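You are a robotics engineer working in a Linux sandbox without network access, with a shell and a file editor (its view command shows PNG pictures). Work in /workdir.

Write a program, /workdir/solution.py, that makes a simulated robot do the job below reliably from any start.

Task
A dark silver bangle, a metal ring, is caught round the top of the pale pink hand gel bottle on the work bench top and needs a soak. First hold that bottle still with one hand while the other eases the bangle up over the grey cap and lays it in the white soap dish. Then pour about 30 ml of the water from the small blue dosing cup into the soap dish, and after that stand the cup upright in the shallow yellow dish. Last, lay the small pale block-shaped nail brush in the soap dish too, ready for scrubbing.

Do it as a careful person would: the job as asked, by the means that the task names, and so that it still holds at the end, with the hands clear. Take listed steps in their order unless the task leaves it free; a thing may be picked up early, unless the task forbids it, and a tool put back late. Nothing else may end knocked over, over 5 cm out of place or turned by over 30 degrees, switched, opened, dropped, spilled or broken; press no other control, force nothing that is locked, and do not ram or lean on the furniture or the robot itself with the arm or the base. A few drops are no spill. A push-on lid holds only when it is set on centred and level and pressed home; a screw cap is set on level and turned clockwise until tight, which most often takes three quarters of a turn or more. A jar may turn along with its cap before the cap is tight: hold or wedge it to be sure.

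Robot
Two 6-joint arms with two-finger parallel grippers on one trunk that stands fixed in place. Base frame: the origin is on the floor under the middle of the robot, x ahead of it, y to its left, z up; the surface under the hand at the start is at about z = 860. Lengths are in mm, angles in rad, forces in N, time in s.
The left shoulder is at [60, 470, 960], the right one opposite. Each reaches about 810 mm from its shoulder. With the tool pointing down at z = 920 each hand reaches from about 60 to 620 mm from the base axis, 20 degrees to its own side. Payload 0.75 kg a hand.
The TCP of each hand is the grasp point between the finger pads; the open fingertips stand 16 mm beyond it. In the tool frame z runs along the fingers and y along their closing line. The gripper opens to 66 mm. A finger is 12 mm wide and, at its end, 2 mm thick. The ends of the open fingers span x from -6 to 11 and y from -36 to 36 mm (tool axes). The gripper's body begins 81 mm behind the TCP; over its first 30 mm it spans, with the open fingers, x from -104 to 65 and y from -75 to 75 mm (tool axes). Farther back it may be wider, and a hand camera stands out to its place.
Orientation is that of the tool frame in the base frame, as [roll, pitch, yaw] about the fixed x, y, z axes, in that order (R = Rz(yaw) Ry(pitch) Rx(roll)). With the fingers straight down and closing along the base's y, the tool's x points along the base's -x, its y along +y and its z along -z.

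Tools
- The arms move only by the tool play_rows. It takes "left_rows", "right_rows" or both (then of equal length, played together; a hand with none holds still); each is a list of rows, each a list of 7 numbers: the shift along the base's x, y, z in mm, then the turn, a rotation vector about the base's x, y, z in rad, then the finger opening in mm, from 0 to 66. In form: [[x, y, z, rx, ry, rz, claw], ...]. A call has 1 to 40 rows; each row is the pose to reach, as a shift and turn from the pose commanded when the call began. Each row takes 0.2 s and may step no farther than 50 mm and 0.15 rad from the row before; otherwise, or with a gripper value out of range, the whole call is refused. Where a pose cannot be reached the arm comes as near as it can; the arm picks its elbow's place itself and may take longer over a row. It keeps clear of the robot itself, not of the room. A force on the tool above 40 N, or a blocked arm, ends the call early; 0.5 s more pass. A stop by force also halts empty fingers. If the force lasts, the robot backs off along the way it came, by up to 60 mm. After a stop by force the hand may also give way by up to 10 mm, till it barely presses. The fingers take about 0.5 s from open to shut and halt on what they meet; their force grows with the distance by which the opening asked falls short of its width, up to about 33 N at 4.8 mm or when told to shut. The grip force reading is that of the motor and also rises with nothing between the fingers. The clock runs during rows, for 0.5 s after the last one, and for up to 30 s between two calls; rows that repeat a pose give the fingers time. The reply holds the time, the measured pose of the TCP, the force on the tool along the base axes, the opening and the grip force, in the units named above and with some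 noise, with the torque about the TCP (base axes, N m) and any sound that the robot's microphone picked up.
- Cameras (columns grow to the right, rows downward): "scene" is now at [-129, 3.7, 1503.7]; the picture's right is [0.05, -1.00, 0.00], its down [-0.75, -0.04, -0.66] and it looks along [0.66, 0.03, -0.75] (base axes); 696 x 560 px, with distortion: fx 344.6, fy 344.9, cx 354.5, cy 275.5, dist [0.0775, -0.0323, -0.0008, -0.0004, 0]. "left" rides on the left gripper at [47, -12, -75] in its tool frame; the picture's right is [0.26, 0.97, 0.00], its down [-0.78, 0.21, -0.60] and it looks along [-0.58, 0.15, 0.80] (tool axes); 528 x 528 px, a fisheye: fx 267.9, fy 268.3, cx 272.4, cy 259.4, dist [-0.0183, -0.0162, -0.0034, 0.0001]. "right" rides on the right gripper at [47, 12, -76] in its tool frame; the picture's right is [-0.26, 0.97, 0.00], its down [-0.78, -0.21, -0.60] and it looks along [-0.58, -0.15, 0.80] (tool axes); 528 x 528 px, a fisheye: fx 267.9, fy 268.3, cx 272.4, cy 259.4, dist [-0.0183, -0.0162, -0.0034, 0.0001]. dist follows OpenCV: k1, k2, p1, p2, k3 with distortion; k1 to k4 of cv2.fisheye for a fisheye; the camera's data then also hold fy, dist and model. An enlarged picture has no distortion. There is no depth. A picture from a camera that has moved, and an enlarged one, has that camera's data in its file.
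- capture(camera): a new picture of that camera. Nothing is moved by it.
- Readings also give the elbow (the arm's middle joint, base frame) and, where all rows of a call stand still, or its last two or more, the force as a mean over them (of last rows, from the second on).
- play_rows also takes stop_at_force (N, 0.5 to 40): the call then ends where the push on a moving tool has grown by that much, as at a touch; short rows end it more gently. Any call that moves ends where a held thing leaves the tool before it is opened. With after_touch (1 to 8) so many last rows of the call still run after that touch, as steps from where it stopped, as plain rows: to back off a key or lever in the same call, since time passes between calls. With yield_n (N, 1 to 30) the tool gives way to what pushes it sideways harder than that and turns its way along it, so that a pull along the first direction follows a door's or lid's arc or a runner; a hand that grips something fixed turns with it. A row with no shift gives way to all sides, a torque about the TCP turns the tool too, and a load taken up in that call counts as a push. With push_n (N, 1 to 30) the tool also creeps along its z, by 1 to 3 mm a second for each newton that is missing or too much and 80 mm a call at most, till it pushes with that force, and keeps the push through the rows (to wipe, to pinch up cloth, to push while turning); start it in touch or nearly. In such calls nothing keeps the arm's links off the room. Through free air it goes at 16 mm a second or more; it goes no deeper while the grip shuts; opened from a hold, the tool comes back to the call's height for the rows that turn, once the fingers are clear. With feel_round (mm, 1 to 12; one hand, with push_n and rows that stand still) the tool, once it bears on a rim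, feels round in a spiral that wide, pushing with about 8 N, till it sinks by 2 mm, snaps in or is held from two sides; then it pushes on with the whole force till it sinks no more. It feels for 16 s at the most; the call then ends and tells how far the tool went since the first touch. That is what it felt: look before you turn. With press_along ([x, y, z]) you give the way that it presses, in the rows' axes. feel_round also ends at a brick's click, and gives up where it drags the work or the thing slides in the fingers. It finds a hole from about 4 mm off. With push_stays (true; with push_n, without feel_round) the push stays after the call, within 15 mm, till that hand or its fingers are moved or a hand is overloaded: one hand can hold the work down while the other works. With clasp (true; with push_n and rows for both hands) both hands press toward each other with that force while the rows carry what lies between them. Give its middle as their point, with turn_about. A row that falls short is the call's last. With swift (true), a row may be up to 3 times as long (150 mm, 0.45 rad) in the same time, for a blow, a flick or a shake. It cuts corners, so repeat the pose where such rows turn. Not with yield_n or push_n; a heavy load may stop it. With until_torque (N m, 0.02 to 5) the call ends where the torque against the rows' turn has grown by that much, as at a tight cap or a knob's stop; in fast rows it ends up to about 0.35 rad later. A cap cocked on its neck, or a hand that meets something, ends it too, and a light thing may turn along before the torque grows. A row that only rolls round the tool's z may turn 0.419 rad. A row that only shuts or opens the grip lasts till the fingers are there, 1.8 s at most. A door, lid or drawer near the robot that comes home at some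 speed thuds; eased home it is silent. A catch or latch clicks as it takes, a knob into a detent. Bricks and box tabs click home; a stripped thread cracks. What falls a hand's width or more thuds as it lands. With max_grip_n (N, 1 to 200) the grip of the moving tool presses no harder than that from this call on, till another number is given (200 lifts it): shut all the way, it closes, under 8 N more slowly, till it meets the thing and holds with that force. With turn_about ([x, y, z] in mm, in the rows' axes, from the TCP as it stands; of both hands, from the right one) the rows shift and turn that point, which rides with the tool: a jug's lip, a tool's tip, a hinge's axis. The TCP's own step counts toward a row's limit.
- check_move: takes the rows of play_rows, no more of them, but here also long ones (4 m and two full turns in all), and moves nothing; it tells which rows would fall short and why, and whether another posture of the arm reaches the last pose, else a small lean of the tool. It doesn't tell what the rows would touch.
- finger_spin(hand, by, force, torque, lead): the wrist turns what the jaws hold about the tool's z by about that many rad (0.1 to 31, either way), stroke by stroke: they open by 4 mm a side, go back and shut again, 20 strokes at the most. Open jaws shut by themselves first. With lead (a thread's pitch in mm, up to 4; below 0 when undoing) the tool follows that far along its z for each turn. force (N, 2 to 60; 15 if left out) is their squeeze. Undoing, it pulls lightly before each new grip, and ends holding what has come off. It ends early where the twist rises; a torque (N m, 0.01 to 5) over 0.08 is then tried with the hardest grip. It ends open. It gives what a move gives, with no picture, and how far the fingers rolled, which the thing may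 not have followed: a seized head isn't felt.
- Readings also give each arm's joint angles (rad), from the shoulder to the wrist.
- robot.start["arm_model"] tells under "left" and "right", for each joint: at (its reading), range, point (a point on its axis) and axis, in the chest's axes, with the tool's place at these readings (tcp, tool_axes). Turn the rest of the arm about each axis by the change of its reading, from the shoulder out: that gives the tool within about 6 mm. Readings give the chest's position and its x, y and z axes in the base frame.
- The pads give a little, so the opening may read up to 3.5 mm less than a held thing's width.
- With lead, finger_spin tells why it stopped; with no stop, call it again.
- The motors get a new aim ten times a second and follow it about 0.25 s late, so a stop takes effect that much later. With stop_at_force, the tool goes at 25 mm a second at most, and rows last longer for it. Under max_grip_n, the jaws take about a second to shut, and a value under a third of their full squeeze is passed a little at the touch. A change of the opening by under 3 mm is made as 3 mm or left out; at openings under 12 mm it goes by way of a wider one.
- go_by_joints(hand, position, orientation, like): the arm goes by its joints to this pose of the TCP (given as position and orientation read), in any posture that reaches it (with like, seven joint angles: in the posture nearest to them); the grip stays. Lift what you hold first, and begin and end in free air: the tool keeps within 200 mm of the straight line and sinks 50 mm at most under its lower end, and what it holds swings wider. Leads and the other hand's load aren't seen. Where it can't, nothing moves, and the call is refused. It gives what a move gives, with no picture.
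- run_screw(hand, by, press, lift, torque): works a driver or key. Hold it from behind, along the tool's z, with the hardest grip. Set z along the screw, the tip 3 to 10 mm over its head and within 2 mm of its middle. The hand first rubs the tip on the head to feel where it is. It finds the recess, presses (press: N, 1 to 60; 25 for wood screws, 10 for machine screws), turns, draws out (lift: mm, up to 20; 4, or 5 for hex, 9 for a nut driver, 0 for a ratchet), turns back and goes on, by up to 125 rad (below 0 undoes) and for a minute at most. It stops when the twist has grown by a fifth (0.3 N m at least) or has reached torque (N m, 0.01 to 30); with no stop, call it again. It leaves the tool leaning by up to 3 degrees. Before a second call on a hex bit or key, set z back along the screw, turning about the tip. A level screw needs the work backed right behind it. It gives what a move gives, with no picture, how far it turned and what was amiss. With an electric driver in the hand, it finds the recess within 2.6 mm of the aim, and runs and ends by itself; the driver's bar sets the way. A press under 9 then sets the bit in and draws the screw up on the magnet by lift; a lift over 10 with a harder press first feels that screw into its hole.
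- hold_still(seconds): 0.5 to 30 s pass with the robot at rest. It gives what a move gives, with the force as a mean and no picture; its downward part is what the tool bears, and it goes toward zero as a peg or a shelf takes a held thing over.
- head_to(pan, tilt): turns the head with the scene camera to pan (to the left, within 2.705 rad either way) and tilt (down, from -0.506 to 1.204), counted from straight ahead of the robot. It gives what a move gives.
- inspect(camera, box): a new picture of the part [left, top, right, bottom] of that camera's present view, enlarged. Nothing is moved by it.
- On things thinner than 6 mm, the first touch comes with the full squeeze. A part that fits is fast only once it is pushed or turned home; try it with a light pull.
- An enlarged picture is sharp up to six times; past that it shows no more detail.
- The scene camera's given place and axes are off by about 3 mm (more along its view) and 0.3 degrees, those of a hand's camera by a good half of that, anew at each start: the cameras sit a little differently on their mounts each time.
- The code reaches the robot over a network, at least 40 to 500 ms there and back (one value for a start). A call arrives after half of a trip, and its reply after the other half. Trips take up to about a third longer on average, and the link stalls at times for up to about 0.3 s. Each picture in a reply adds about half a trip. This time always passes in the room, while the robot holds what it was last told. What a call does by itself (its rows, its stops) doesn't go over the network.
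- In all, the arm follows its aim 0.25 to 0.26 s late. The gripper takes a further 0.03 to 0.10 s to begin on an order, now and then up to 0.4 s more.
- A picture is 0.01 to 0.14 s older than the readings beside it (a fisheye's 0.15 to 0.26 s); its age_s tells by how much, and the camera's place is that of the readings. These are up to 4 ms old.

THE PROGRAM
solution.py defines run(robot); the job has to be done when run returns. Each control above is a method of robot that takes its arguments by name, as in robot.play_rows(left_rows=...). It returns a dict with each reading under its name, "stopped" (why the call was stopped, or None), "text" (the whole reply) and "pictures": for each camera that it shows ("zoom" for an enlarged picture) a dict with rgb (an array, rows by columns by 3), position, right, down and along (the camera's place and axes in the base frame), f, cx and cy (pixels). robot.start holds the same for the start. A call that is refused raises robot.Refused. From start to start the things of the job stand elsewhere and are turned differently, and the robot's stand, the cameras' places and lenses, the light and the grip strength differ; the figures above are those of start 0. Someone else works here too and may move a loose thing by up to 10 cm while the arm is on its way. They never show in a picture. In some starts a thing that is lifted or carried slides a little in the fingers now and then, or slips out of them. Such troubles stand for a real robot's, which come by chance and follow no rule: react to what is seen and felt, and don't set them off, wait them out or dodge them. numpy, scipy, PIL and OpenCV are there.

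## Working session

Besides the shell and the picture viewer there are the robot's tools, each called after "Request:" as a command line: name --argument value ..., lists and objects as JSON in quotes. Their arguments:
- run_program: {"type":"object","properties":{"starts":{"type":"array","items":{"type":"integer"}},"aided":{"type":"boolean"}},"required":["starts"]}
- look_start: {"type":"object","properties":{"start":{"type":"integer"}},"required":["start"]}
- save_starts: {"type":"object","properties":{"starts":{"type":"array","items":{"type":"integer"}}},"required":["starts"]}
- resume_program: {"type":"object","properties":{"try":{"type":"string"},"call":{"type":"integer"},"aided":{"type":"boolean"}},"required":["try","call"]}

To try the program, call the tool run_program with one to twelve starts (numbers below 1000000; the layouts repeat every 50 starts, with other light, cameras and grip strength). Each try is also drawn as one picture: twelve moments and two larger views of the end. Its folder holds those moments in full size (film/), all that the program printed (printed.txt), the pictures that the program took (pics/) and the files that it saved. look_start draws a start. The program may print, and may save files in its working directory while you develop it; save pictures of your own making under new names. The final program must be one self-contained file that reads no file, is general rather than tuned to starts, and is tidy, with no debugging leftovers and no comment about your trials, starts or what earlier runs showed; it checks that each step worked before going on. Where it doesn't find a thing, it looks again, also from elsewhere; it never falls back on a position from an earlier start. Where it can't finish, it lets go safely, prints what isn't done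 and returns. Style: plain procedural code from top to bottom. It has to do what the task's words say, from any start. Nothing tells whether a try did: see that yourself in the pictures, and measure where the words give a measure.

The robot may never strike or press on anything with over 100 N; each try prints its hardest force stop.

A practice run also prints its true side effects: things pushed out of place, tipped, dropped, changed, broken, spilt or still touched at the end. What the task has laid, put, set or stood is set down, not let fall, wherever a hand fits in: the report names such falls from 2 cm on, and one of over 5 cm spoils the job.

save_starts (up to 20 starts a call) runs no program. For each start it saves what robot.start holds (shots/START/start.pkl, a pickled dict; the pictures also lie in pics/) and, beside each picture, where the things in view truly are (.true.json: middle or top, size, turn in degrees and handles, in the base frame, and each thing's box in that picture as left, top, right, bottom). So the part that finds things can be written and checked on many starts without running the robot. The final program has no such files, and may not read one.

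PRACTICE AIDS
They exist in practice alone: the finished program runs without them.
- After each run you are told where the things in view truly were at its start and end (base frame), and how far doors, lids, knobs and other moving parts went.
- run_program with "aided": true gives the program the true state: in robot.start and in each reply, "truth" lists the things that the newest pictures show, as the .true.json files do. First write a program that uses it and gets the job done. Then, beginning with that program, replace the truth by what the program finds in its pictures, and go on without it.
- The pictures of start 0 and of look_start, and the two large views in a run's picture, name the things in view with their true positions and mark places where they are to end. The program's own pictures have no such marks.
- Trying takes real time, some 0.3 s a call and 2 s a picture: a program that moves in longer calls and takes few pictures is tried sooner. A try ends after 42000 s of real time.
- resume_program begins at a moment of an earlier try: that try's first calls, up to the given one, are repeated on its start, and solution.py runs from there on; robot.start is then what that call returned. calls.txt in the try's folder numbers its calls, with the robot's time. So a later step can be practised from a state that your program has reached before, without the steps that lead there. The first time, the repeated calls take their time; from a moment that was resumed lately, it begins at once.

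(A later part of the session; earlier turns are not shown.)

Request:
run_program --starts '[506,513,519,523,537,514,540,531,508,504,522,541]' --aided false

```text
start 506: the program ran to its end; ended at 295 s after 118 calls; force stops 0; side effects: none; picture: runs/026_start506/film.png
truly, at the start (base frame, mm): hand gel bottle middle [440.0, -200.0, 926.0], turned 90.0 degrees; silver bangle middle [440.0, -200.0, 955.0], turned 90.0 degrees; soap dish top [509.0, -83.0, 865.0], turned -1.0 degrees; dosing cup middle [457.0, 193.0, 888.0], turned -58.0 degrees; soap dish middle [509.0, -83.0, 883.0], turned -1.0 degrees; coin dish top [315.0, 93.0, 863.0], turned -53.0 degrees; nail brush middle [274.0, -38.0, 866.0], turned 60.0 degrees; hand gel bottle cap middle [440.0, -200.0, 988.0], turned 90.0 degrees; coin dish middle [315.0, 93.0, 870.0], turned -53.0 degrees; rechargeable battery middle [570.0, -170.0, 885.0], turned 90.0 degrees; rechargeable battery middle [550.0, -320.0, 885.0], turned 90.0 degrees; rechargeable battery middle [570.0, -270.0, 885.0], turned 90.0 degrees; rechargeable battery middle [570.0, -370.0, 885.0], turned 90.0 degrees; measuring jug middle [600.0, 50.0, 932.0], turned -170.0 degrees; folded glasses middle [560.0, 240.0, 881.0], turned -98.0 degrees; alarm test button middle [603.0, -462.0, 937.0], slid to -0.0 (shut 0.0, open 3.0)
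truly, at the end (base frame, mm): hand gel bottle middle [443.0, -200.0, 927.0], turned 90.0 degrees; silver bangle middle [508.0, -82.0, 872.0], turned 148.0 degrees; soap dish top [508.0, -82.0, 865.0], turned -1.0 degrees; dosing cup middle [312.0, 93.0, 892.0], turned -119.0 degrees; soap dish middle [508.0, -82.0, 883.0], turned -1.0 degrees; coin dish top [315.0, 93.0, 863.0], turned -53.0 degrees; nail brush middle [505.0, -87.0, 878.0], turned 73.0 degrees; hand gel bottle cap middle [443.0, -200.0, 989.0], turned 90.0 degrees; alarm test button middle [603.0, -462.0, 937.0], slid to -0.0 (shut 0.0, open 3.0); rechargeable battery middle [570.0, -370.0, 885.0], turned 90.0 degrees; carbon monoxide alarm middle [601.0, -481.0, 899.0], turned -100.0 degrees; refill pot middle [580.0, -610.0, 900.0], turned 90.0 degrees; rechargeable battery middle [550.0, -320.0, 885.0], turned 90.0 degrees; alarm battery cover middle [657.0, -539.0, 965.0], turned to 165.0 degrees (shut 0.0, open 165.0); travel pot middle [560.0, -695.0, 892.0], turned 90.0 degrees; folded glasses middle [560.0, 240.0, 881.0], turned -98.0 degrees
truly, parts that move: alarm test button slides from 0 (shut) to 3 (open) mm: -0 at the start, -0 to -0 on the way, -0 at the end; alarm battery cover turns from 0 (shut) to 165 (open) degrees: 165 at the start, 165 to 165 on the way, 165 at the end; dental drawer slides from 0 (shut) to 350 (open) mm: 0 at the start, 0 to 0 on the way, 0 at the end; ultrasonic start button slides from 0 (shut) to 3 (open) mm: -0 at the start, -0 to -0 on the way, -0 at the end; pegs drawer slides from 0 (shut) to 350 (open) mm: 0 at the start, 0 to 0 on the way, 0 at the end; ultrasonic cleaner lid turns from 0 (shut) to 105 (open) degrees: -0 at the start, -0 to -0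 on the way, -0 at the end
Done, with 31 ml poured.

start 513: the program ran to its end; ended at 290 s after 115 calls; force stops 0; side effects: none; picture: runs/026_start513/film.png
truly, at the start (base frame, mm): hand gel bottle middle [490.0, -200.0, 926.0], turned 90.0 degrees; silver bangle middle [490.0, -200.0, 955.0], turned 90.0 degrees; soap dish top [488.0, -82.0, 865.0], turned -91.0 degrees; dosing cup middle [462.0, 237.0, 888.0], turned 122.0 degrees; soap dish middle [488.0, -82.0, 883.0], turned -91.0 degrees; coin dish top [332.0, -12.0, 863.0], turned 176.0 degrees; nail brush middle [369.0, -109.0, 866.0], turned 134.0 degrees; hand gel bottle cap middle [490.0, -200.0, 988.0], turned 90.0 degrees; coin dish middle [332.0, -12.0, 870.0], turned 176.0 degrees; rechargeable battery middle [600.0, -220.0, 885.0], turned 90.0 degrees; rechargeable battery middle [620.0, -170.0, 885.0], turned 90.0 degrees; rechargeable battery middle [620.0, -270.0, 885.0], turned 90.0 degrees; rechargeable battery middle [600.0, -320.0, 885.0], turned 90.0 degrees; measuring jug middle [650.0, 50.0, 932.0], turned -170.0 degrees; folded glasses middle [610.0, 240.0, 881.0], turned -98.0 degrees; rechargeable battery middle [620.0, -370.0, 885.0], turned 90.0 degrees
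truly, at the end (base frame, mm): hand gel bottle middle [493.0, -199.0, 927.0], turned 90.0 degrees; silver bangle middle [488.0, -81.0, 872.0], turned 80.0 degrees; soap dish top [487.0, -81.0, 865.0], turned -91.0 degrees; dosing cup middle [330.0, -10.0, 892.0], turned 51.0 degrees; soap dish middle [487.0, -81.0, 883.0], turned -91.0 degrees; coin dish top [332.0, -12.0, 863.0], turned 176.0 degrees; nail brush middle [491.0, -79.0, 883.0], turned 135.0 degrees; hand gel bottle cap middle [493.0, -199.0, 989.0], turned 90.0 degrees; alarm test button middle [653.0, -462.0, 937.0], slid to -0.0 (shut 0.0, open 3.0); rechargeable battery middle [620.0, -370.0, 885.0], turned 90.0 degrees; rechargeable battery middle [600.0, -320.0, 885.0], turned 90.0 degrees; carbon monoxide alarm middle [651.0, -481.0, 899.0], turned -100.0 degrees; refill pot middle [630.0, -610.0, 900.0], turned 90.0 degrees
truly, parts that move: alarm test button slides from 0 (shut) to 3 (open) mm: -0 at the start, -0 to -0 on the way, -0 at the end; dental drawer slides from 0 (shut) to 350 (open) mm: 0 at the start, 0 to 0 on the way, 0 at the end; ultrasonic start button slides from 0 (shut) to 3 (open) mm: -0 at the start, -0 to -0 on the way, -0 at the end; pegs drawer slides from 0 (shut) to 350 (open) mm: 0 at the start, 0 to 0 on the way, 0 at the end; ultrasonic cleaner lid turns from 0 (shut) to 105 (open) degrees: -0 at the start, -0 to -0 on the way, -0 at the end
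Done, with 31 ml poured.

start 519: the program ran to its end; ended at 254 s after 114 calls; force stops 0; side effects: none; picture: runs/026_start519/film.png
truly, at the start (base frame, mm): hand gel bottle middle [490.0, -200.0, 926.0], turned 90.0 degrees; silver bangle middle [490.0, -200.0, 955.0], turned 90.0 degrees; soap dish top [482.0, -67.0, 865.0], turned 77.0 degrees; dosing cup middle [463.0, 220.0, 888.0], turned 145.0 degrees; soap dish middle [482.0, -67.0, 883.0], turned 77.0 degrees; coin dish top [413.0, 96.0, 863.0], turned 128.0 degrees; nail brush middle [318.0, -175.0, 866.0], turned -2.0 degrees; coin dish middle [413.0, 96.0, 870.0], turned 128.0 degrees; hand gel bottle cap middle [490.0, -200.0, 988.0], turned 90.0 degrees; travel pot middle [610.0, -695.0, 892.0], turned 90.0 degrees; soda cup middle [620.0, -790.0, 900.0], turned 90.0 degrees; refill pot middle [630.0, -610.0, 900.0], turned 90.0 degrees; folded glasses middle [610.0, 240.0, 881.0], turned -98.0 degrees; measuring jug middle [650.0, 50.0, 932.0], turned -170.0 degrees
truly, at the end (base frame, mm): hand gel bottle middle [494.0, -200.0, 927.0], turned 89.0 degrees; silver bangle middle [481.0, -64.0, 872.0], turned 96.0 degrees; soap dish top [482.0, -67.0, 865.0], turned 76.0 degrees; dosing cup middle [411.0, 96.0, 892.0], turned 130.0 degrees; soap dish middle [482.0, -67.0, 883.0], turned 76.0 degrees; coin dish top [413.0, 96.0, 863.0], turned 128.0 degrees; nail brush middle [486.0, -65.0, 876.0], turned -27.0 degrees; hand gel bottle cap middle [494.0, -200.0, 989.0], turned 89.0 degrees; alarm test button middle [653.0, -462.0, 937.0], slid to -0.0 (shut 0.0, open 3.0); rechargeable battery middle [620.0, -370.0, 885.0], turned 90.0 degrees; rechargeable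 battery middle [600.0, -320.0, 885.0], turned 90.0 degrees; carbon monoxide alarm middle [651.0, -481.0, 899.0], turned -100.0 degrees; refill pot middle [630.0, -610.0, 900.0], turned 90.0 degrees
truly, parts that move: alarm test button slides from 0 (shut) to 3 (open) mm: -0 at the start, -0 to -0 on the way, -0 at the end; dental drawer slides from 0 (shut) to 350 (open) mm: 0 at the start, 0 to 0 on the way, 0 at the end; tester contact slides from 0 (shut) to 2 (open) mm: -0 at the start, -0 to -0 on the way, -0 at the end; ultrasonic start button slides from 0 (shut) to 3 (open) mm: -0 at the start, -0 to -0 on the way, -0 at the end; pegs drawer slides from 0 (shut) to 350 (open) mm: 0 at the start, 0 to 0 on the way, 0 at the end; ultrasonic cleaner lid turns from 0 (shut) to 105 (open) degrees: -0 at the start, -0 to -0 on the way, -0 at the end
Done, with 29 ml poured.

start 523: the program ran to its end; ended at 259 s after 119 calls; force stops 0; side effects: none; picture: runs/026_start523/film.png
truly, at the start (base frame, mm): hand gel bottle middle [440.0, -200.0, 926.0], turned 90.0 degrees; silver bangle middle [440.0, -200.0, 955.0], turned 90.0 degrees; soap dish top [513.0, -86.0, 865.0], turned 2.0 degrees; dosing cup middle [422.0, 126.0, 888.0], turned -85.0 degrees; soap dish middle [513.0, -86.0, 883.0], turned 2.0 degrees; coin dish top [318.0, 112.0, 863.0], turned -92.0 degrees; nail brush middle [350.0, -101.0, 866.0], turned 88.0 degrees; hand gel bottle cap middle [440.0, -200.0, 988.0], turned 90.0 degrees; coin dish middle [318.0, 112.0, 870.0], turned -92.0 degrees; rechargeable battery middle [550.0, -220.0, 885.0], turned 90.0 degrees; rechargeable battery middle [570.0, -170.0, 885.0], turned 90.0 degrees; rechargeable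 battery middle [550.0, -320.0, 885.0], turned 90.0 degrees; rechargeable battery middle [570.0, -270.0, 885.0], turned 90.0 degrees; measuring jug middle [600.0, 50.0, 932.0], turned -170.0 degrees; folded glasses middle [560.0, 240.0, 881.0], turned -98.0 degrees; rechargeable battery middle [570.0, -370.0, 885.0], turned 90.0 degrees
truly, at the end (base frame, mm): hand gel bottle middle [441.0, -199.0, 927.0], turned 90.0 degrees; soap dish top [513.0, -86.0, 865.0], turned 2.0 degrees; dosing cup middle [318.0, 112.0, 892.0], turned -95.0 degrees; soap dish middle [513.0, -86.0, 883.0], turned 2.0 degrees; coin dish top [318.0, 112.0, 863.0], turned -92.0 degrees; nail brush middle [514.0, -90.0, 878.0], turned 103.0 degrees; hand gel bottle cap middle [441.0, -199.0, 989.0], turned 90.0 degrees; alarm test button middle [603.0, -462.0, 937.0], slid to -0.0 (shut 0.0, open 3.0); rechargeable battery middle [570.0, -370.0, 885.0], turned 90.0 degrees; carbon monoxide alarm middle [601.0, -481.0, 899.0], turned -100.0 degrees; refill pot middle [580.0, -610.0, 900.0], turned 90.0 degrees; rechargeable battery middle [550.0, -320.0, 885.0], turned 90.0 degrees; alarm battery cover middle [657.0, -539.0, 965.0], turned to 165.0 degrees (shut 0.0, open 165.0); travel pot middle [560.0, -695.0, 892.0], turned 90.0 degrees; folded glasses middle [560.0, 240.0, 881.0], turned -98.0 degrees; rechargeable battery middle [570.0, -270.0, 885.0], turned 90.0 degrees
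truly, parts that move: alarm test button slides from 0 (shut) to 3 (open) mm: -0 at the start, -0 to -0 on the way, -0 at the end; alarm battery cover turns from 0 (shut) to 165 (open) degrees: 165 at the start, 165 to 165 on the way, 165 at the end; dental drawer slides from 0 (shut) to 350 (open) mm: 0 at the start, 0 to 0 on the way, 0 at the end; ultrasonic start button slides from 0 (shut) to 3 (open) mm: -0 at the start, -0 to -0 on the way, -0 at the end; steriliser button slides from 0 (shut) to 3 (open) mm: -0 at the start, -0 to -0 on the way, -0 at the end
Done, with 31 ml poured.

start 537: the program ran to its end; ended at 259 s after 114 calls; force stops 0; side effects: none; picture: runs/026_start537/film.png
truly, at the start (base frame, mm): hand gel bottle middle [440.0, -200.0, 926.0], turned 90.0 degrees; silver bangle middle [440.0, -200.0, 955.0], turned 90.0 degrees; soap dish top [471.0, -99.0, 865.0], turned 9.0 degrees; dosing cup middle [476.0, 198.0, 888.0], turned 159.0 degrees; soap dish middle [471.0, -99.0, 883.0], turned 9.0 degrees; coin dish top [306.0, 22.0, 863.0], turned 64.0 degrees; nail brush middle [311.0, -132.0, 866.0], turned -165.0 degrees; hand gel bottle cap middle [440.0, -200.0, 988.0], turned 90.0 degrees; coin dish middle [306.0, 22.0, 870.0], turned 64.0 degrees; rechargeable battery middle [550.0, -220.0, 885.0], turned 90.0 degrees; rechargeable battery middle [570.0, -170.0, 885.0], turned 90.0 degrees; rechargeable battery middle [570.0, -270.0, 885.0], turned 90.0 degrees; rechargeable battery middle [550.0, -320.0, 885.0], turned 90.0 degrees; measuring jug middle [600.0, 50.0, 932.0], turned -170.0 degrees; folded glasses middle [560.0, 240.0, 881.0], turned -98.0 degrees; rechargeable battery middle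 [570.0, -370.0, 885.0], turned 90.0 degrees
truly, at the end (base frame, mm): hand gel bottle middle [445.0, -200.0, 927.0], turned 89.0 degrees; silver bangle middle [470.0, -98.0, 872.0], turned 155.0 degrees; soap dish top [470.0, -99.0, 865.0], turned 8.0 degrees; dosing cup middle [305.0, 23.0, 892.0], turned 92.0 degrees; soap dish middle [470.0, -99.0, 883.0], turned 8.0 degrees; coin dish top [306.0, 22.0, 863.0], turned 64.0 degrees; nail brush middle [468.0, -101.0, 876.0], turned -136.0 degrees; hand gel bottle cap middle [445.0, -200.0, 989.0], turned 89.0 degrees; alarm test button middle [603.0, -462.0, 937.0], slid to -0.0 (shut 0.0, open 3.0); rechargeable battery middle [570.0, -370.0, 885.0], turned 90.0 degrees; carbon monoxide alarm middle [601.0, -481.0, 899.0], turned -100.0 degrees; rechargeable battery middle [550.0, -320.0, 885.0], turned 90.0 degrees; refill pot middle [580.0, -610.0, 900.0], turned 90.0 degrees; alarm battery cover middle [657.0, -539.0, 965.0], turned to 165.0 degrees (shut 0.0, open 165.0); travel pot middle [560.0, -695.0, 892.0], turned 90.0 degrees; rechargeable battery middle [570.0, -270.0, 885.0], turned 90.0 degrees
truly, parts that move: alarm test button slides from 0 (shut) to 3 (open) mm: -0 at the start, -0 to -0 on the way, -0 at the end; alarm battery cover turns from 0 (shut) to 165 (open) degrees: 165 at the start, 165 to 165 on the way, 165 at the end; dental drawer slides from 0 (shut) to 350 (open) mm: 0 at the start, 0 to 0 on the way, 0 at the end; tester contact slides from 0 (shut) to 2 (open) mm: -0 at the start, -0 to -0 on the way, -0 at the end; ultrasonic start button slides from 0 (shut) to 3 (open) mm: -0 at the start, -0 to -0 on the way, -0 at the end; pegs drawer slides from 0 (shut) to 350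 (open) mm: 0 at the start, 0 to 0 on the way, 0 at the end; ultrasonic cleaner lid turns from 0 (shut) to 105 (open) degrees: -0 at the start, -0 to -0 on the way, -0 at the end
Done, with 31 ml poured.

start 514: the program ran to its end; ended at 278 s after 123 calls; force stops 0; side effects: none; picture: runs/026_start514/film.png
truly, at the start (base frame, mm): hand gel bottle middle [490.0, -150.0, 926.0], turned 90.0 degrees; silver bangle middle [490.0, -150.0, 955.0], turned 90.0 degrees; soap dish top [424.0, -21.0, 865.0], turned -105.0 degrees; dosing cup middle [471.0, 93.0, 888.0], turned 109.0 degrees; soap dish middle [424.0, -21.0, 883.0], turned -105.0 degrees; coin dish top [439.0, 248.0, 863.0], turned -17.0 degrees; nail brush middle [540.0, -77.0, 866.0], turned -140.0 degrees; hand gel bottle cap middle [490.0, -150.0, 988.0], turned 90.0 degrees; coin dish middle [439.0, 248.0, 870.0], turned -17.0 degrees; rechargeable battery middle [600.0, -170.0, 885.0], turned 90.0 degrees; rechargeable battery middle [600.0, -270.0, 885.0], turned 90.0 degrees; rechargeable battery middle [620.0, -220.0, 885.0], turned 90.0 degrees; rechargeable battery middle [620.0, -120.0, 885.0], turned 90.0 degrees; rechargeable battery middle [620.0, -320.0, 885.0], turned 90.0 degrees; measuring jug middle [650.0, 100.0, 932.0], turned -170.0 degrees
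truly, at the end (base frame, mm): hand gel bottle middle [492.0, -149.0, 927.0], turned 90.0 degrees; silver bangle middle [424.0, -22.0, 872.0], turned 84.0 degrees; soap dish top [424.0, -21.0, 865.0], turned -105.0 degrees; dosing cup middle [438.0, 248.0, 892.0], turned 81.0 degrees; soap dish middle [424.0, -21.0, 883.0], turned -105.0 degrees; coin dish top [439.0, 248.0, 863.0], turned -17.0 degrees; nail brush middle [423.0, -21.0, 883.0], turned -83.0 degrees; coin dish middle [439.0, 248.0, 870.0], turned -17.0 degrees; hand gel bottle cap middle [492.0, -149.0, 989.0], turned 90.0 degrees; alarm test button middle [653.0, -412.0, 937.0], slid to -0.0 (shut 0.0, open 3.0); refill pot middle [630.0, -560.0, 900.0], turned 90.0 degrees; folded glasses middle [610.0, 290.0, 881.0], turned -98.0 degrees; travel pot middle [610.0, -645.0, 892.0], turned 90.0 degrees
truly, parts that move: alarm test button slides from 0 (shut) to 3 (open) mm: -0 at the start, -0 to -0 on the way, -0 at the end; dental drawer slides from 0 (shut) to 350 (open) mm: 0 at the start, 0 to 0 on the way, 0 at the end; alarm battery cover turns from 0 (shut) to 165 (open) degrees: 165 at the start, 165 to 165 on the way, 165 at the end; ultrasonic start button slides from 0 (shut) to 3 (open) mm: -0 at the start, -0 to -0 on the way, -0 at the end; pegs drawer slides from 0 (shut) to 350 (open) mm: 0 at the start, 0 to 0 on the way, 0 at the end
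Done, with 30 ml poured.

start 540: the program ran to its end; ended at 303 s after 118 calls; force stops 0; side effects: none; picture: runs/026_start540/film.png
truly, at the start (base frame, mm): hand gel bottle middle [490.0, -200.0, 926.0], turned 90.0 degrees; silver bangle middle [490.0, -200.0, 955.0], turned 90.0 degrees; soap dish top [442.0, -16.0, 865.0], turned -90.0 degrees; dosing cup middle [502.0, 172.0, 888.0], turned -58.0 degrees; soap dish middle [442.0, -16.0, 883.0], turned -90.0 degrees; coin dish top [334.0, 130.0, 863.0], turned 119.0 degrees; nail brush middle [537.0, -118.0, 866.0], turned -172.0 degrees; coin dish middle [334.0, 130.0, 870.0], turned 119.0 degrees; hand gel bottle cap middle [490.0, -200.0, 988.0], turned 90.0 degrees; travel pot middle [610.0, -695.0, 892.0], turned 90.0 degrees; soda cup middle [620.0, -790.0, 900.0], turned 90.0 degrees; refill pot middle [630.0, -610.0, 900.0], turned 90.0 degrees; measuring jug middle [650.0, 50.0, 932.0], turned -170.0 degrees; folded glasses middle [610.0, 240.0, 881.0], turned -98.0 degrees
truly, at the end (base frame, mm): hand gel bottle middle [492.0, -200.0, 927.0], turned 90.0 degrees; soap dish top [442.0, -16.0, 865.0], turned -90.0 degrees; dosing cup middle [334.0, 128.0, 892.0], turned -114.0 degrees; soap dish middle [442.0, -16.0, 883.0], turned -90.0 degrees; coin dish top [334.0, 130.0, 863.0], turned 119.0 degrees; nail brush middle [441.0, -18.0, 883.0], turned -129.0 degrees; hand gel bottle cap middle [492.0, -200.0, 989.0], turned 90.0 degrees; alarm test button middle [653.0, -462.0, 937.0], slid to -0.0 (shut 0.0, open 3.0); rechargeable battery middle [620.0, -370.0, 885.0], turned 90.0 degrees; rechargeable battery middle [600.0, -320.0, 885.0], turned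 90.0 degrees; carbon monoxide alarm middle [651.0, -481.0, 899.0], turned -100.0 degrees
truly, parts that move: alarm test button slides from 0 (shut) to 3 (open) mm: -0 at the start, -0 to -0 on the way, -0 at the end; dental drawer slides from 0 (shut) to 350 (open) mm: 0 at the start, 0 to 0 on the way, 0 at the end; ultrasonic start button slides from 0 (shut) to 3 (open) mm: -0 at the start, -0 to -0 on the way, -0 at the end; pegs drawer slides from 0 (shut) to 350 (open) mm: 0 at the start, 0 to 0 on the way, 0 at the end; ultrasonic cleaner lid turns from 0 (shut) to 105 (open) degrees: -0 at the start, -0 to -0 on the way, -0 at the end
Done, with 31 ml poured.

start 531: the program ran to its end; ended at 261 s after 117 calls; force stops 0; side effects: none; picture: runs/026_start531/film.png
truly, at the start (base frame, mm): hand gel bottle middle [440.0, -100.0, 926.0], turned 90.0 degrees; silver bangle middle [440.0, -100.0, 955.0], turned 90.0 degrees; soap dish top [440.0, 70.0, 865.0], turned 90.0 degrees; dosing cup middle [431.0, 318.0, 888.0], turned 177.0 degrees; soap dish middle [440.0, 70.0, 883.0], turned 90.0 degrees; coin dish top [297.0, 187.0, 863.0], turned 39.0 degrees; nail brush middle [366.0, 68.0, 866.0], turned 92.0 degrees; hand gel bottle cap middle [440.0, -100.0, 988.0], turned 90.0 degrees; coin dish middle [297.0, 187.0, 870.0], turned 39.0 degrees; folded glasses middle [560.0, 340.0, 881.0], turned -98.0 degrees; measuring jug middle [600.0, 150.0, 932.0], turned -170.0 degrees; rechargeable battery middle [570.0, -70.0, 885.0], turned 90.0 degrees; rechargeable battery middle [570.0, -170.0, 885.0], turned 90.0 degrees; rechargeable battery middle [550.0, -220.0, 885.0], turned 90.0 degrees; gum shield middle [663.0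, 256.0, 867.0], turned 110.0 degrees; rechargeable battery middle [570.0, -270.0, 885.0], turned 90.0 degrees
truly, at the end (base frame, mm): hand gel bottle middle [442.0, -99.0, 927.0], turned 90.0 degrees; silver bangle middle [439.0, 74.0, 872.0], turned 52.0 degrees; soap dish top [440.0, 70.0, 865.0], turned 90.0 degrees; dosing cup middle [296.0, 186.0, 892.0], turned 141.0 degrees; soap dish middle [440.0, 70.0, 883.0], turned 90.0 degrees; coin dish top [297.0, 187.0, 863.0], turned 39.0 degrees; nail brush middle [444.0, 73.0, 883.0], turned 82.0 degrees; refill pot middle [580.0, -510.0, 900.0], turned 90.0 degrees; alarm test button middle [603.0, -362.0, 937.0], slid to -0.0 (shut 0.0, open 3.0); travel pot middle [560.0, -595.0, 892.0], turned 90.0 degrees; folded glasses middle [560.0, 340.0, 881.0], turned -98.0 degrees; alarm battery cover middle [657.0, -439.0, 965.0], turned to 165.0 degrees (shut 0.0, open 165.0); carbon monoxide alarm middle [601.0, -381.0, 899.0], turned -100.0 degrees; coin dish middle [297.0, 187.0, 870.0], turned 39.0 degrees; soda cup middle [570.0, -690.0, 900.0], turned 90.0 degrees; rechargeable battery middle [570.0, -270.0, 885.0], turned 90.0 degrees
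truly, parts that move: alarm test button slides from 0 (shut) to 3 (open) mm: -0 at the start, -0 to -0 on the way, -0 at the end; alarm battery cover turns from 0 (shut) to 165 (open) degrees: 165 at the start, 165 to 165 on the way, 165 at the end; dental drawer slides from 0 (shut) to 350 (open) mm: 0 at the start, 0 to 0 on the way, 0 at the end; pegs drawer slides from 0 (shut) to 350 (open) mm: 0 at the start, 0 to 0 on the way, 0 at the end; ultrasonic start button slides from 0 (shut) to 3 (open) mm: -0 at the start, -0 to -0 on the way, -0 at the end
Done, with 31 ml poured.

start 508: the program ran to its end; ended at 283 s after 116 calls; force stops 0; side effects: none; picture: runs/026_start508/film.png
truly, at the start (base frame, mm): hand gel bottle middle [490.0, -100.0, 926.0], turned 90.0 degrees; silver bangle middle [490.0, -100.0, 955.0], turned 90.0 degrees; soap dish top [529.0, 8.0, 865.0], turned -10.0 degrees; dosing cup middle [519.0, 335.0, 888.0], turned -68.0 degrees; soap dish middle [529.0, 8.0, 883.0], turned -10.0 degrees; coin dish top [398.0, 213.0, 863.0], turned -82.0 degrees; nail brush middle [420.0, -123.0, 866.0], turned 36.0 degrees; coin dish middle [398.0, 213.0, 870.0], turned -82.0 degrees; soda cup middle [620.0, -690.0, 900.0], turned 90.0 degrees; hand gel bottle cap middle [490.0, -100.0, 988.0], turned 90.0 degrees; travel pot middle [610.0, -595.0, 892.0], turned 90.0 degrees; refill pot middle [630.0, -510.0, 900.0], turned 90.0 degrees; kitchen scale middle [655.0, -870.0, 869.0], turned 0.0 degrees; measuring jug middle [650.0, 150.0, 932.0], turned -170.0 degrees
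truly, at the end (base frame, mm): hand gel bottle middle [491.0, -99.0, 927.0], turned 90.0 degrees; silver bangle middle [528.0, 10.0, 872.0], turned 100.0 degrees; soap dish top [527.0, 10.0, 865.0], turned -10.0 degrees; dosing cup middle [398.0, 213.0, 892.0], turned -130.0 degrees; soap dish middle [527.0, 10.0, 883.0], turned -10.0 degrees; coin dish top [398.0, 213.0, 863.0], turned -82.0 degrees; nail brush middle [520.0, 9.0, 877.0], turned 26.0 degrees; coin dish middle [398.0, 213.0, 870.0], turned -82.0 degrees; refill pot middle [630.0, -510.0, 900.0], turned 90.0 degrees; travel pot middle [610.0, -595.0, 892.0], turned 90.0 degrees; alarm test button middle [653.0, -362.0, 937.0], slid to -0.0 (shut 0.0, open 3.0); folded glasses middle [610.0, 340.0, 881.0], turned -98.0 degrees; alarm battery cover middle [707.0, -439.0, 965.0], turned to 165.0 degrees (shut 0.0, open 165.0)
truly, parts that move: alarm test button slides from 0 (shut) to 3 (open) mm: -0 at the start, -0 to -0 on the way, -0 at the end; dental drawer slides from 0 (shut) to 350 (open) mm: 0 at the start, 0 to 0 on the way, 0 at the end; ultrasonic start button slides from 0 (shut) to 3 (open) mm: -0 at the start, -0 to -0 on the way, -0 at the end; pegs drawer slides from 0 (shut) to 350 (open) mm: 0 at the start, 0 to 0 on the way, 0 at the end; ultrasonic cleaner lid turns from 0 (shut) to 105 (open) degrees: -0 at the start, -0 to -0 on the way, -0 at the end; alarm battery cover turns from 0 (shut) to 165 (open) degrees: 165 at the start, 165 to 165 on the way, 165 at the end
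Done, with 28 ml poured.

start 504: the program ran to its end; ended at 269 s after 113 calls; force stops 0; side effects: none; picture: runs/026_start504/film.png
truly, at the start (base frame, mm): hand gel bottle middle [440.0, -200.0, 926.0], turned 90.0 degrees; silver bangle middle [440.0, -200.0, 955.0], turned 90.0 degrees; soap dish top [440.0, -30.0, 865.0], turned 90.0 degrees; dosing cup middle [469.0, 185.0, 888.0], turned 66.0 degrees; soap dish middle [440.0, -30.0, 883.0], turned 90.0 degrees; coin dish top [307.0, 199.0, 863.0], turned 36.0 degrees; nail brush middle [309.0, -47.0, 866.0], turned 28.0 degrees; hand gel bottle cap middle [440.0, -200.0, 988.0], turned 90.0 degrees; coin dish middle [307.0, 199.0, 870.0], turned 36.0 degrees; rechargeable battery middle [550.0, -220.0, 885.0], turned 90.0 degrees; rechargeable battery middle [570.0, -170.0, 885.0], turned 90.0 degrees; rechargeable battery middle [570.0, -270.0, 885.0], turned 90.0 degrees; rechargeable battery middle [550.0, -320.0, 885.0], turned 90.0 degrees; folded glasses middle [560.0, 240.0, 881.0], turned -98.0 degrees; measuring jug middle [600.0, 50.0, 932.0], turned -170.0 degrees; rechargeable battery middle [570.0, -370.0, 885.0], turned 90.0 degrees
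truly, at the end (base frame, mm): hand gel bottle middle [444.0, -200.0, 927.0], turned 89.0 degrees; silver bangle middle [438.0, -31.0, 872.0], turned 110.0 degrees; soap dish top [440.0, -30.0, 865.0], turned 90.0 degrees; dosing cup middle [305.0, 200.0, 892.0], turned 43.0 degrees; soap dish middle [440.0, -30.0, 883.0], turned 90.0 degrees; coin dish top [307.0, 199.0, 863.0], turned 36.0 degrees; nail brush middle [439.0, -26.0, 883.0], turned -11.0 degrees; hand gel bottle cap middle [444.0, -200.0, 989.0], turned 89.0 degrees; alarm test button middle [603.0, -462.0, 937.0], slid to -0.0 (shut 0.0, open 3.0); rechargeable battery middle [570.0, -370.0, 885.0], turned 90.0 degrees; carbon monoxide alarm middle [601.0, -481.0, 899.0], turned -100.0 degrees; coin dish middle [307.0, 199.0, 870.0], turned 36.0 degrees; rechargeable battery middle [550.0, -320.0, 885.0], turned 90.0 degrees; refill pot middle [580.0, -610.0, 900.0], turned 90.0 degrees; alarm battery cover middle [657.0, -539.0, 965.0], turned to 165.0 degrees (shut 0.0, open 165.0); travel pot middle [560.0, -695.0, 892.0], turned 90.0 degrees
truly, parts that move: alarm test button slides from 0 (shut) to 3 (open) mm: -0 at the start, -0 to -0 on the way, -0 at the end; alarm battery cover turns from 0 (shut) to 165 (open) degrees: 165 at the start, 165 to 165 on the way, 165 at the end; dental drawer slides from 0 (shut) to 350 (open) mm: 0 at the start, 0 to 0 on the way, 0 at the end; tester contact slides from 0 (shut) to 2 (open) mm: -0 at the start, -0 to -0 on the way, -0 at the end; ultrasonic start button slides from 0 (shut) to 3 (open) mm: -0 at the start, -0 to -0 on the way, -0 at the end; pegs drawer slides from 0 (shut) to 350 (open) mm: 0 at the start, 0 to 0 on the way, 0 at the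 end; ultrasonic cleaner lid turns from 0 (shut) to 105 (open) degrees: -0 at the start, -0 to -0 on the way, -0 at the end
Done, with 30 ml poured.

start 522: the program ran to its end; ended at 271 s after 127 calls; force stops 0; side effects: none; picture: runs/026_start522/film.png
truly, at the start (base frame, mm): hand gel bottle middle [440.0, -100.0, 926.0], turned 90.0 degrees; silver bangle middle [440.0, -100.0, 955.0], turned 90.0 degrees; soap dish top [440.0, 70.0, 865.0], turned 90.0 degrees; dosing cup middle [406.0, 274.0, 888.0], turned -76.0 degrees; soap dish middle [440.0, 70.0, 883.0], turned 90.0 degrees; coin dish top [307.0, 193.0, 863.0], turned -72.0 degrees; nail brush middle [281.0, 36.0, 866.0], turned 64.0 degrees; hand gel bottle cap middle [440.0, -100.0, 988.0], turned 90.0 degrees; coin dish middle [307.0, 193.0, 870.0], turned -72.0 degrees; measuring jug middle [600.0, 150.0, 932.0], turned -170.0 degrees; folded glasses middle [560.0, 340.0, 881.0], turned -98.0 degrees; rechargeable battery middle [570.0, -70.0, 885.0], turned 90.0 degrees; rechargeable battery middle [550.0, -220.0, 885.0], turned 90.0 degrees; rechargeable battery middle [570.0, -170.0, 885.0], turned 90.0 degrees; rechargeable battery middle [570.0, -270.0, 885.0], turned 90.0 degrees; gum shield middle [663.0, 256.0, 867.0], turned 110.0 degrees
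truly, at the end (base frame, mm): hand gel bottle middle [442.0, -99.0, 927.0], turned 90.0 degrees; silver bangle middle [440.0, 68.0, 872.0], turned 51.0 degrees; soap dish top [440.0, 70.0, 865.0], turned 90.0 degrees; dosing cup middle [308.0, 193.0, 892.0], turned -104.0 degrees; soap dish middle [440.0, 70.0, 883.0], turned 90.0 degrees; coin dish top [307.0, 193.0, 863.0], turned -72.0 degrees; nail brush middle [442.0, 71.0, 877.0], turned 60.0 degrees; refill pot middle [580.0, -510.0, 900.0], turned 90.0 degrees; alarm test button middle [603.0, -362.0, 937.0], slid to -0.0 (shut 0.0, open 3.0); travel pot middle [560.0, -595.0, 892.0], turned 90.0 degrees; folded glasses middle [560.0, 340.0, 881.0], turned -98.0 degrees; alarm battery cover middle [657.0, -439.0, 965.0], turned to 165.0 degrees (shut 0.0, open 165.0); coin dish middle [307.0, 193.0, 870.0], turned -72.0 degrees; carbon monoxide alarm middle [601.0, -381.0, 899.0], turned -100.0 degrees; soda cup middle [570.0, -690.0, 900.0], turned 90.0 degrees; rechargeable battery middle [570.0, -270.0, 885.0], turned 90.0 degrees
truly, parts that move: alarm test button slides from 0 (shut) to 3 (open) mm: -0 at the start, -0 to -0 on the way, -0 at the end; alarm battery cover turns from 0 (shut) to 165 (open) degrees: 165 at the start, 165 to 165 on the way, 165 at the end; tester probe arm turns from 0 (shut) to 105 (open) degrees: 100 at the start, 100 to 100 on the way, 100 at the end; dental drawer slides from 0 (shut) to 350 (open) mm: 0 at the start, 0 to 0 on the way, 0 at the end; ultrasonic start button slides from 0 (shut) to 3 (open) mm: -0 at the start, -0 to -0 on the way, -0 at the end; pegs drawer slides from 0 (shut) to 350 (open) mm: 0 at the start, 0 to 0 on the way, 0 at the end
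Setback: the left hand does not see the brush where it was
Done, with 28 ml poured.

start 541: the program ran to its end; ended at 298 s after 120 calls; force stops 0; side effects: none; picture: runs/026_start541/film.png
truly, at the start (base frame, mm): hand gel bottle middle [440.0, -150.0, 926.0], turned 90.0 degrees; silver bangle middle [440.0, -150.0, 955.0], turned 90.0 degrees; soap dish top [433.0, -12.0, 865.0], turned -90.0 degrees; dosing cup middle [447.0, 238.0, 888.0], turned -159.0 degrees; soap dish middle [433.0, -12.0, 883.0], turned -90.0 degrees; coin dish top [315.0, 129.0, 863.0], turned -130.0 degrees; nail brush middle [331.0, -157.0, 866.0], turned -10.0 degrees; hand gel bottle cap middle [440.0, -150.0, 988.0], turned 90.0 degrees; coin dish middle [315.0, 129.0, 870.0], turned -130.0 degrees; rechargeable battery middle [570.0, -120.0, 885.0], turned 90.0 degrees; measuring jug middle [600.0, 100.0, 932.0], turned -170.0 degrees; rechargeable battery middle [550.0, -270.0, 885.0], turned 90.0 degrees; rechargeable battery middle [570.0, -220.0, 885.0], turned 90.0 degrees; folded glasses middle [560.0, 290.0, 881.0], turned -98.0 degrees; rechargeable battery middle [570.0, -320.0, 885.0], turned 90.0 degrees
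truly, at the end (base frame, mm): hand gel bottle middle [442.0, -148.0, 927.0], turned 90.0 degrees; silver bangle middle [433.0, -13.0, 872.0], turned 75.0 degrees; soap dish top [433.0, -12.0, 865.0], turned -90.0 degrees; dosing cup middle [316.0, 130.0, 892.0], turned 179.0 degrees; soap dish middle [433.0, -12.0, 883.0], turned -90.0 degrees; coin dish top [315.0, 129.0, 863.0], turned -130.0 degrees; nail brush middle [434.0, -9.0, 883.0], turned 6.0 degrees; alarm test button middle [603.0, -412.0, 937.0], slid to -0.0 (shut 0.0, open 3.0); refill pot middle [580.0, -560.0, 900.0], turned 90.0 degrees; hand gel bottle cap middle [442.0, -148.0, 989.0], turned 90.0 degrees; carbon monoxide alarm middle [601.0, -431.0, 899.0], turned -100.0 degrees; alarm battery cover middle [657.0, -489.0, 965.0], turned to 165.0 degrees (shut 0.0, open 165.0); travel pot middle [560.0, -645.0, 892.0], turned 90.0 degrees; rechargeable battery middle [570.0, -320.0, 885.0], turned 90.0 degrees; folded glasses middle [560.0, 290.0, 881.0], turned -98.0 degrees; rechargeable battery middle [550.0, -270.0, 885.0], turned 90.0 degrees
truly, parts that move: alarm test button slides from 0 (shut) to 3 (open) mm: -0 at the start, -0 to -0 on the way, -0 at the end; alarm battery cover turns from 0 (shut) to 165 (open) degrees: 165 at the start, 165 to 165 on the way, 165 at the end; tester probe arm turns from 0 (shut) to 105 (open) degrees: 100 at the start, 100 to 100 on the way, 100 at the end; dental drawer slides from 0 (shut) to 350 (open) mm: 0 at the start, 0 to 0 on the way, 0 at the end; alarm battery contact slides from 0 (shut) to 2 (open) mm: -0 at the start, -0 to -0 on the way, -0 at the end; ultrasonic start button slides from 0 (shut) to 3 (open) mm: -0 at the start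, -0 to -0 on the way, -0 at the end; pegs drawer slides from 0 (shut) to 350 (open) mm: 0 at the start, 0 to 0 on the way, 0 at the end; ultrasonic cleaner lid turns from 0 (shut) to 105 (open) degrees: -0 at the start, -0 to -0 on the way, -0 at the end
Done, with 29 ml poured.
```

```bash
cd /workdir; cp solution.py dev/solution_026.py; ls runs/026_start523 runs/026_start523/film; ls runs/026_start523/pics | tail -20; cat runs/026_start522/calls.txt | tail -45 | cut -c1-170
```

```text
runs/026_start523:
calls.txt
film
film.png
pics
printed.txt
solution.py

runs/026_start523/film:
00_0s.png
01_15s.png
02_39s.png
03_68s.png
04_91s.png
05_105s.png
06_117s.png
07_141s.png
08_176s.png
09_200s.png
10_233s.png
11_259s.png
120_zoom.json
120_zoom.png
123_right.json
123_right.png
125_right.json
125_right.png
129_right.json
129_right.png
133_right.json
133_right.png
135_right.json
135_right.png
143_scene.json
143_scene.png
144_zoom.json
144_zoom.png
145_zoom.json
145_zoom.png
146_zoom.json
146_zoom.png
83 183.1 s play_rows
84 184.9 s play_rows
85 189.1 s play_rows
86 189.2 s capture
87 189.6 s inspect
88 191.8 s inspect
89 193.1 s capture
90 193.7 s inspect
91 195.8 s inspect
92 203.2 s play_rows
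93 203.3 s capture
94 206.8 s play_rows
95 206.8 s capture
96 208.7 s play_rows
97 210.1 s play_rows
98 211.7 s play_rows
99 215.6 s play_rows
100 215.6 s capture
101 216.6 s inspect
102 223.6 s inspect
103 224.5 s capture
104 225.2 s inspect
105 227.4 s inspect
106 236.3 s play_rows
107 236.4 s capture
108 240.2 s play_rows
109 240.3 s capture
110 242.7 s play_rows
111 244.3 s play_rows
112 245.9 s play_rows
113 245.9 s capture
114 248.5 s play_rows
115 251.1 s play_rows
116 251.2 s capture
117 254.8 s play_rows
118 254.8 s capture
119 258.5 s play_rows
120 259.5 s play_rows
121 260.3 s play_rows
122 261.9 s play_rows
123 263.6 s play_rows
124 269.0 s play_rows
125 269.0 s capture
126 269.8 s inspect
127 271.4 s inspect
```

View /workdir/runs/026_start523/film.png

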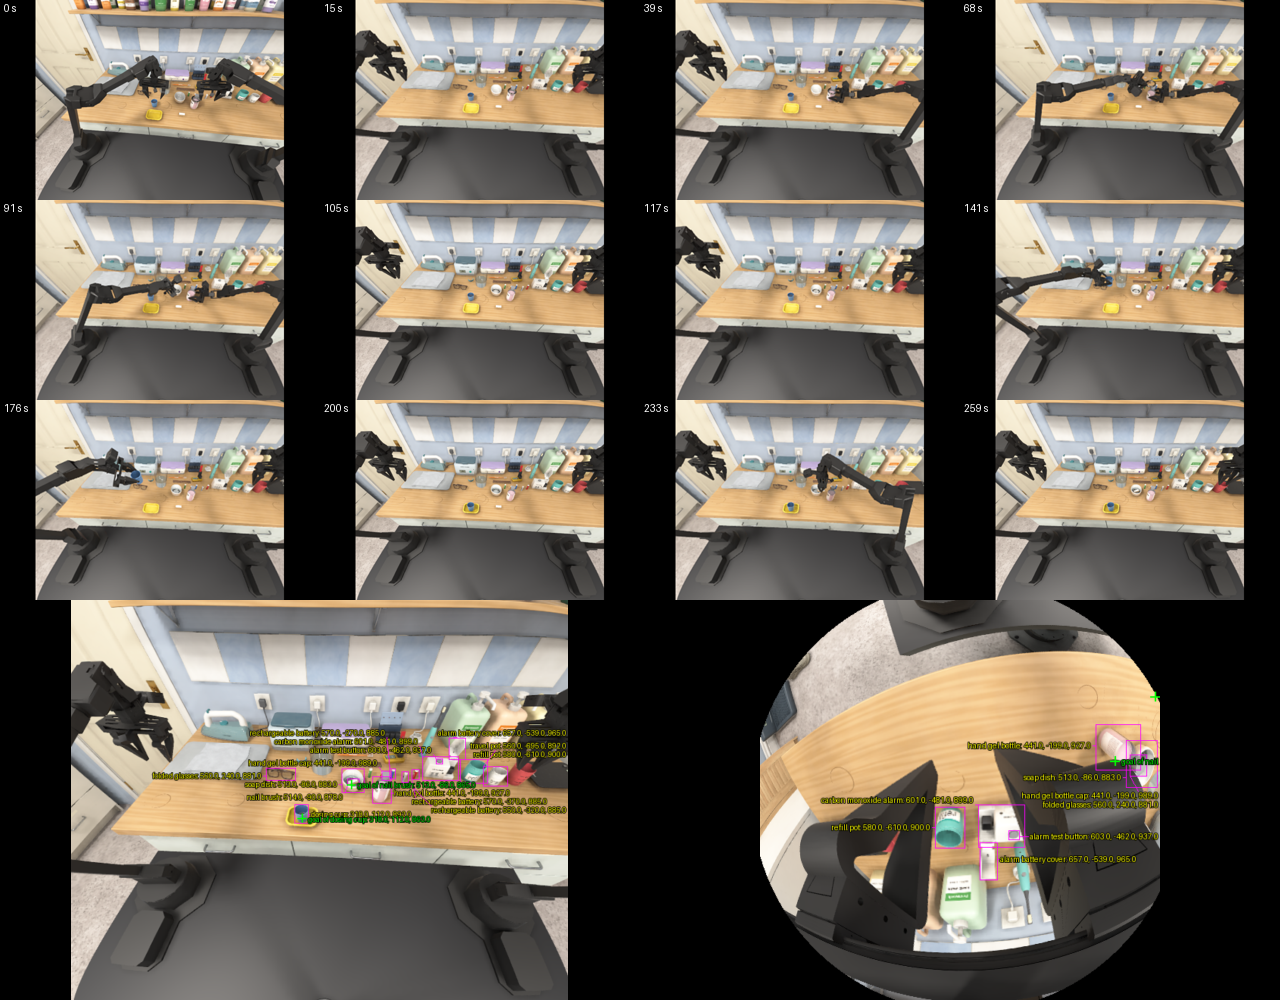

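View /workdir/runs/026_start540/film.png

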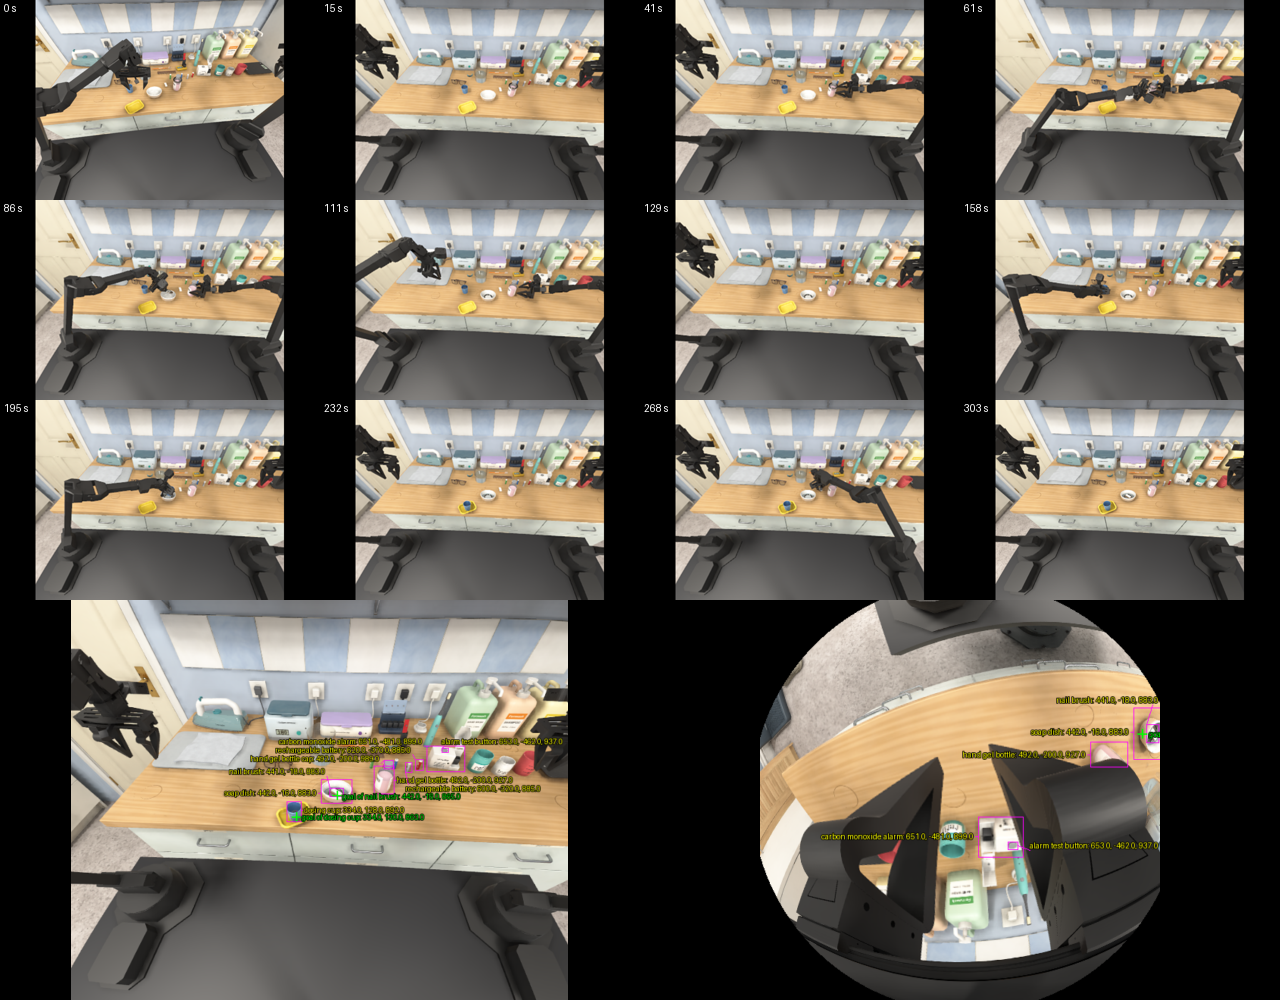

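```bash
cd /workdir; cat > dev/ends.py <<'EOF'
import sys, glob, os, cv2, numpy as np
run=sys.argv[1]; tiles=[]
for d in sorted(glob.glob(f'runs/{run}_start*')):
    z=sorted(glob.glob(d+'/pics/*_zoom.png'))[-1]
    im=cv2.imread(z); im=cv2.resize(im,(420,int(420*im.shape[0]/im.shape[1])),interpolation=cv2.INTER_AREA)
    im=cv2.resize(im,(420,340))
    cv2.putText(im,d.split('start')[1],(5,22),0,0.8,(0,0,255),2); tiles.append(im)
while len(tiles)%4: tiles.append(np.zeros_like(tiles[0]))
cv2.imwrite('view/ends.png',np.vstack([np.hstack(tiles[i:i+4]) for i in range(0,len(tiles),4)]))
EOF
python dev/ends.py 026; ls runs/026_start522/pics | grep -v json | tail -32 | tr '\n' ' '
```

```text
071_left.png 073_left.png 076_left.png 080_left.png 085_left.png 087_left.png 096_scene.png 097_zoom.png 099_left.png 102_left.png 110_scene.png 111_zoom.png 112_zoom.png 113_scene.png 114_zoom.png 115_zoom.png 117_left.png 120_left.png 126_scene.png 127_zoom.png 128_zoom.png 129_scene.png 130_zoom.png 131_zoom.png 133_left.png 136_left.png 140_left.png 144_left.png 146_left.png 154_scene.png 155_zoom.png 156_zoom.png 
```

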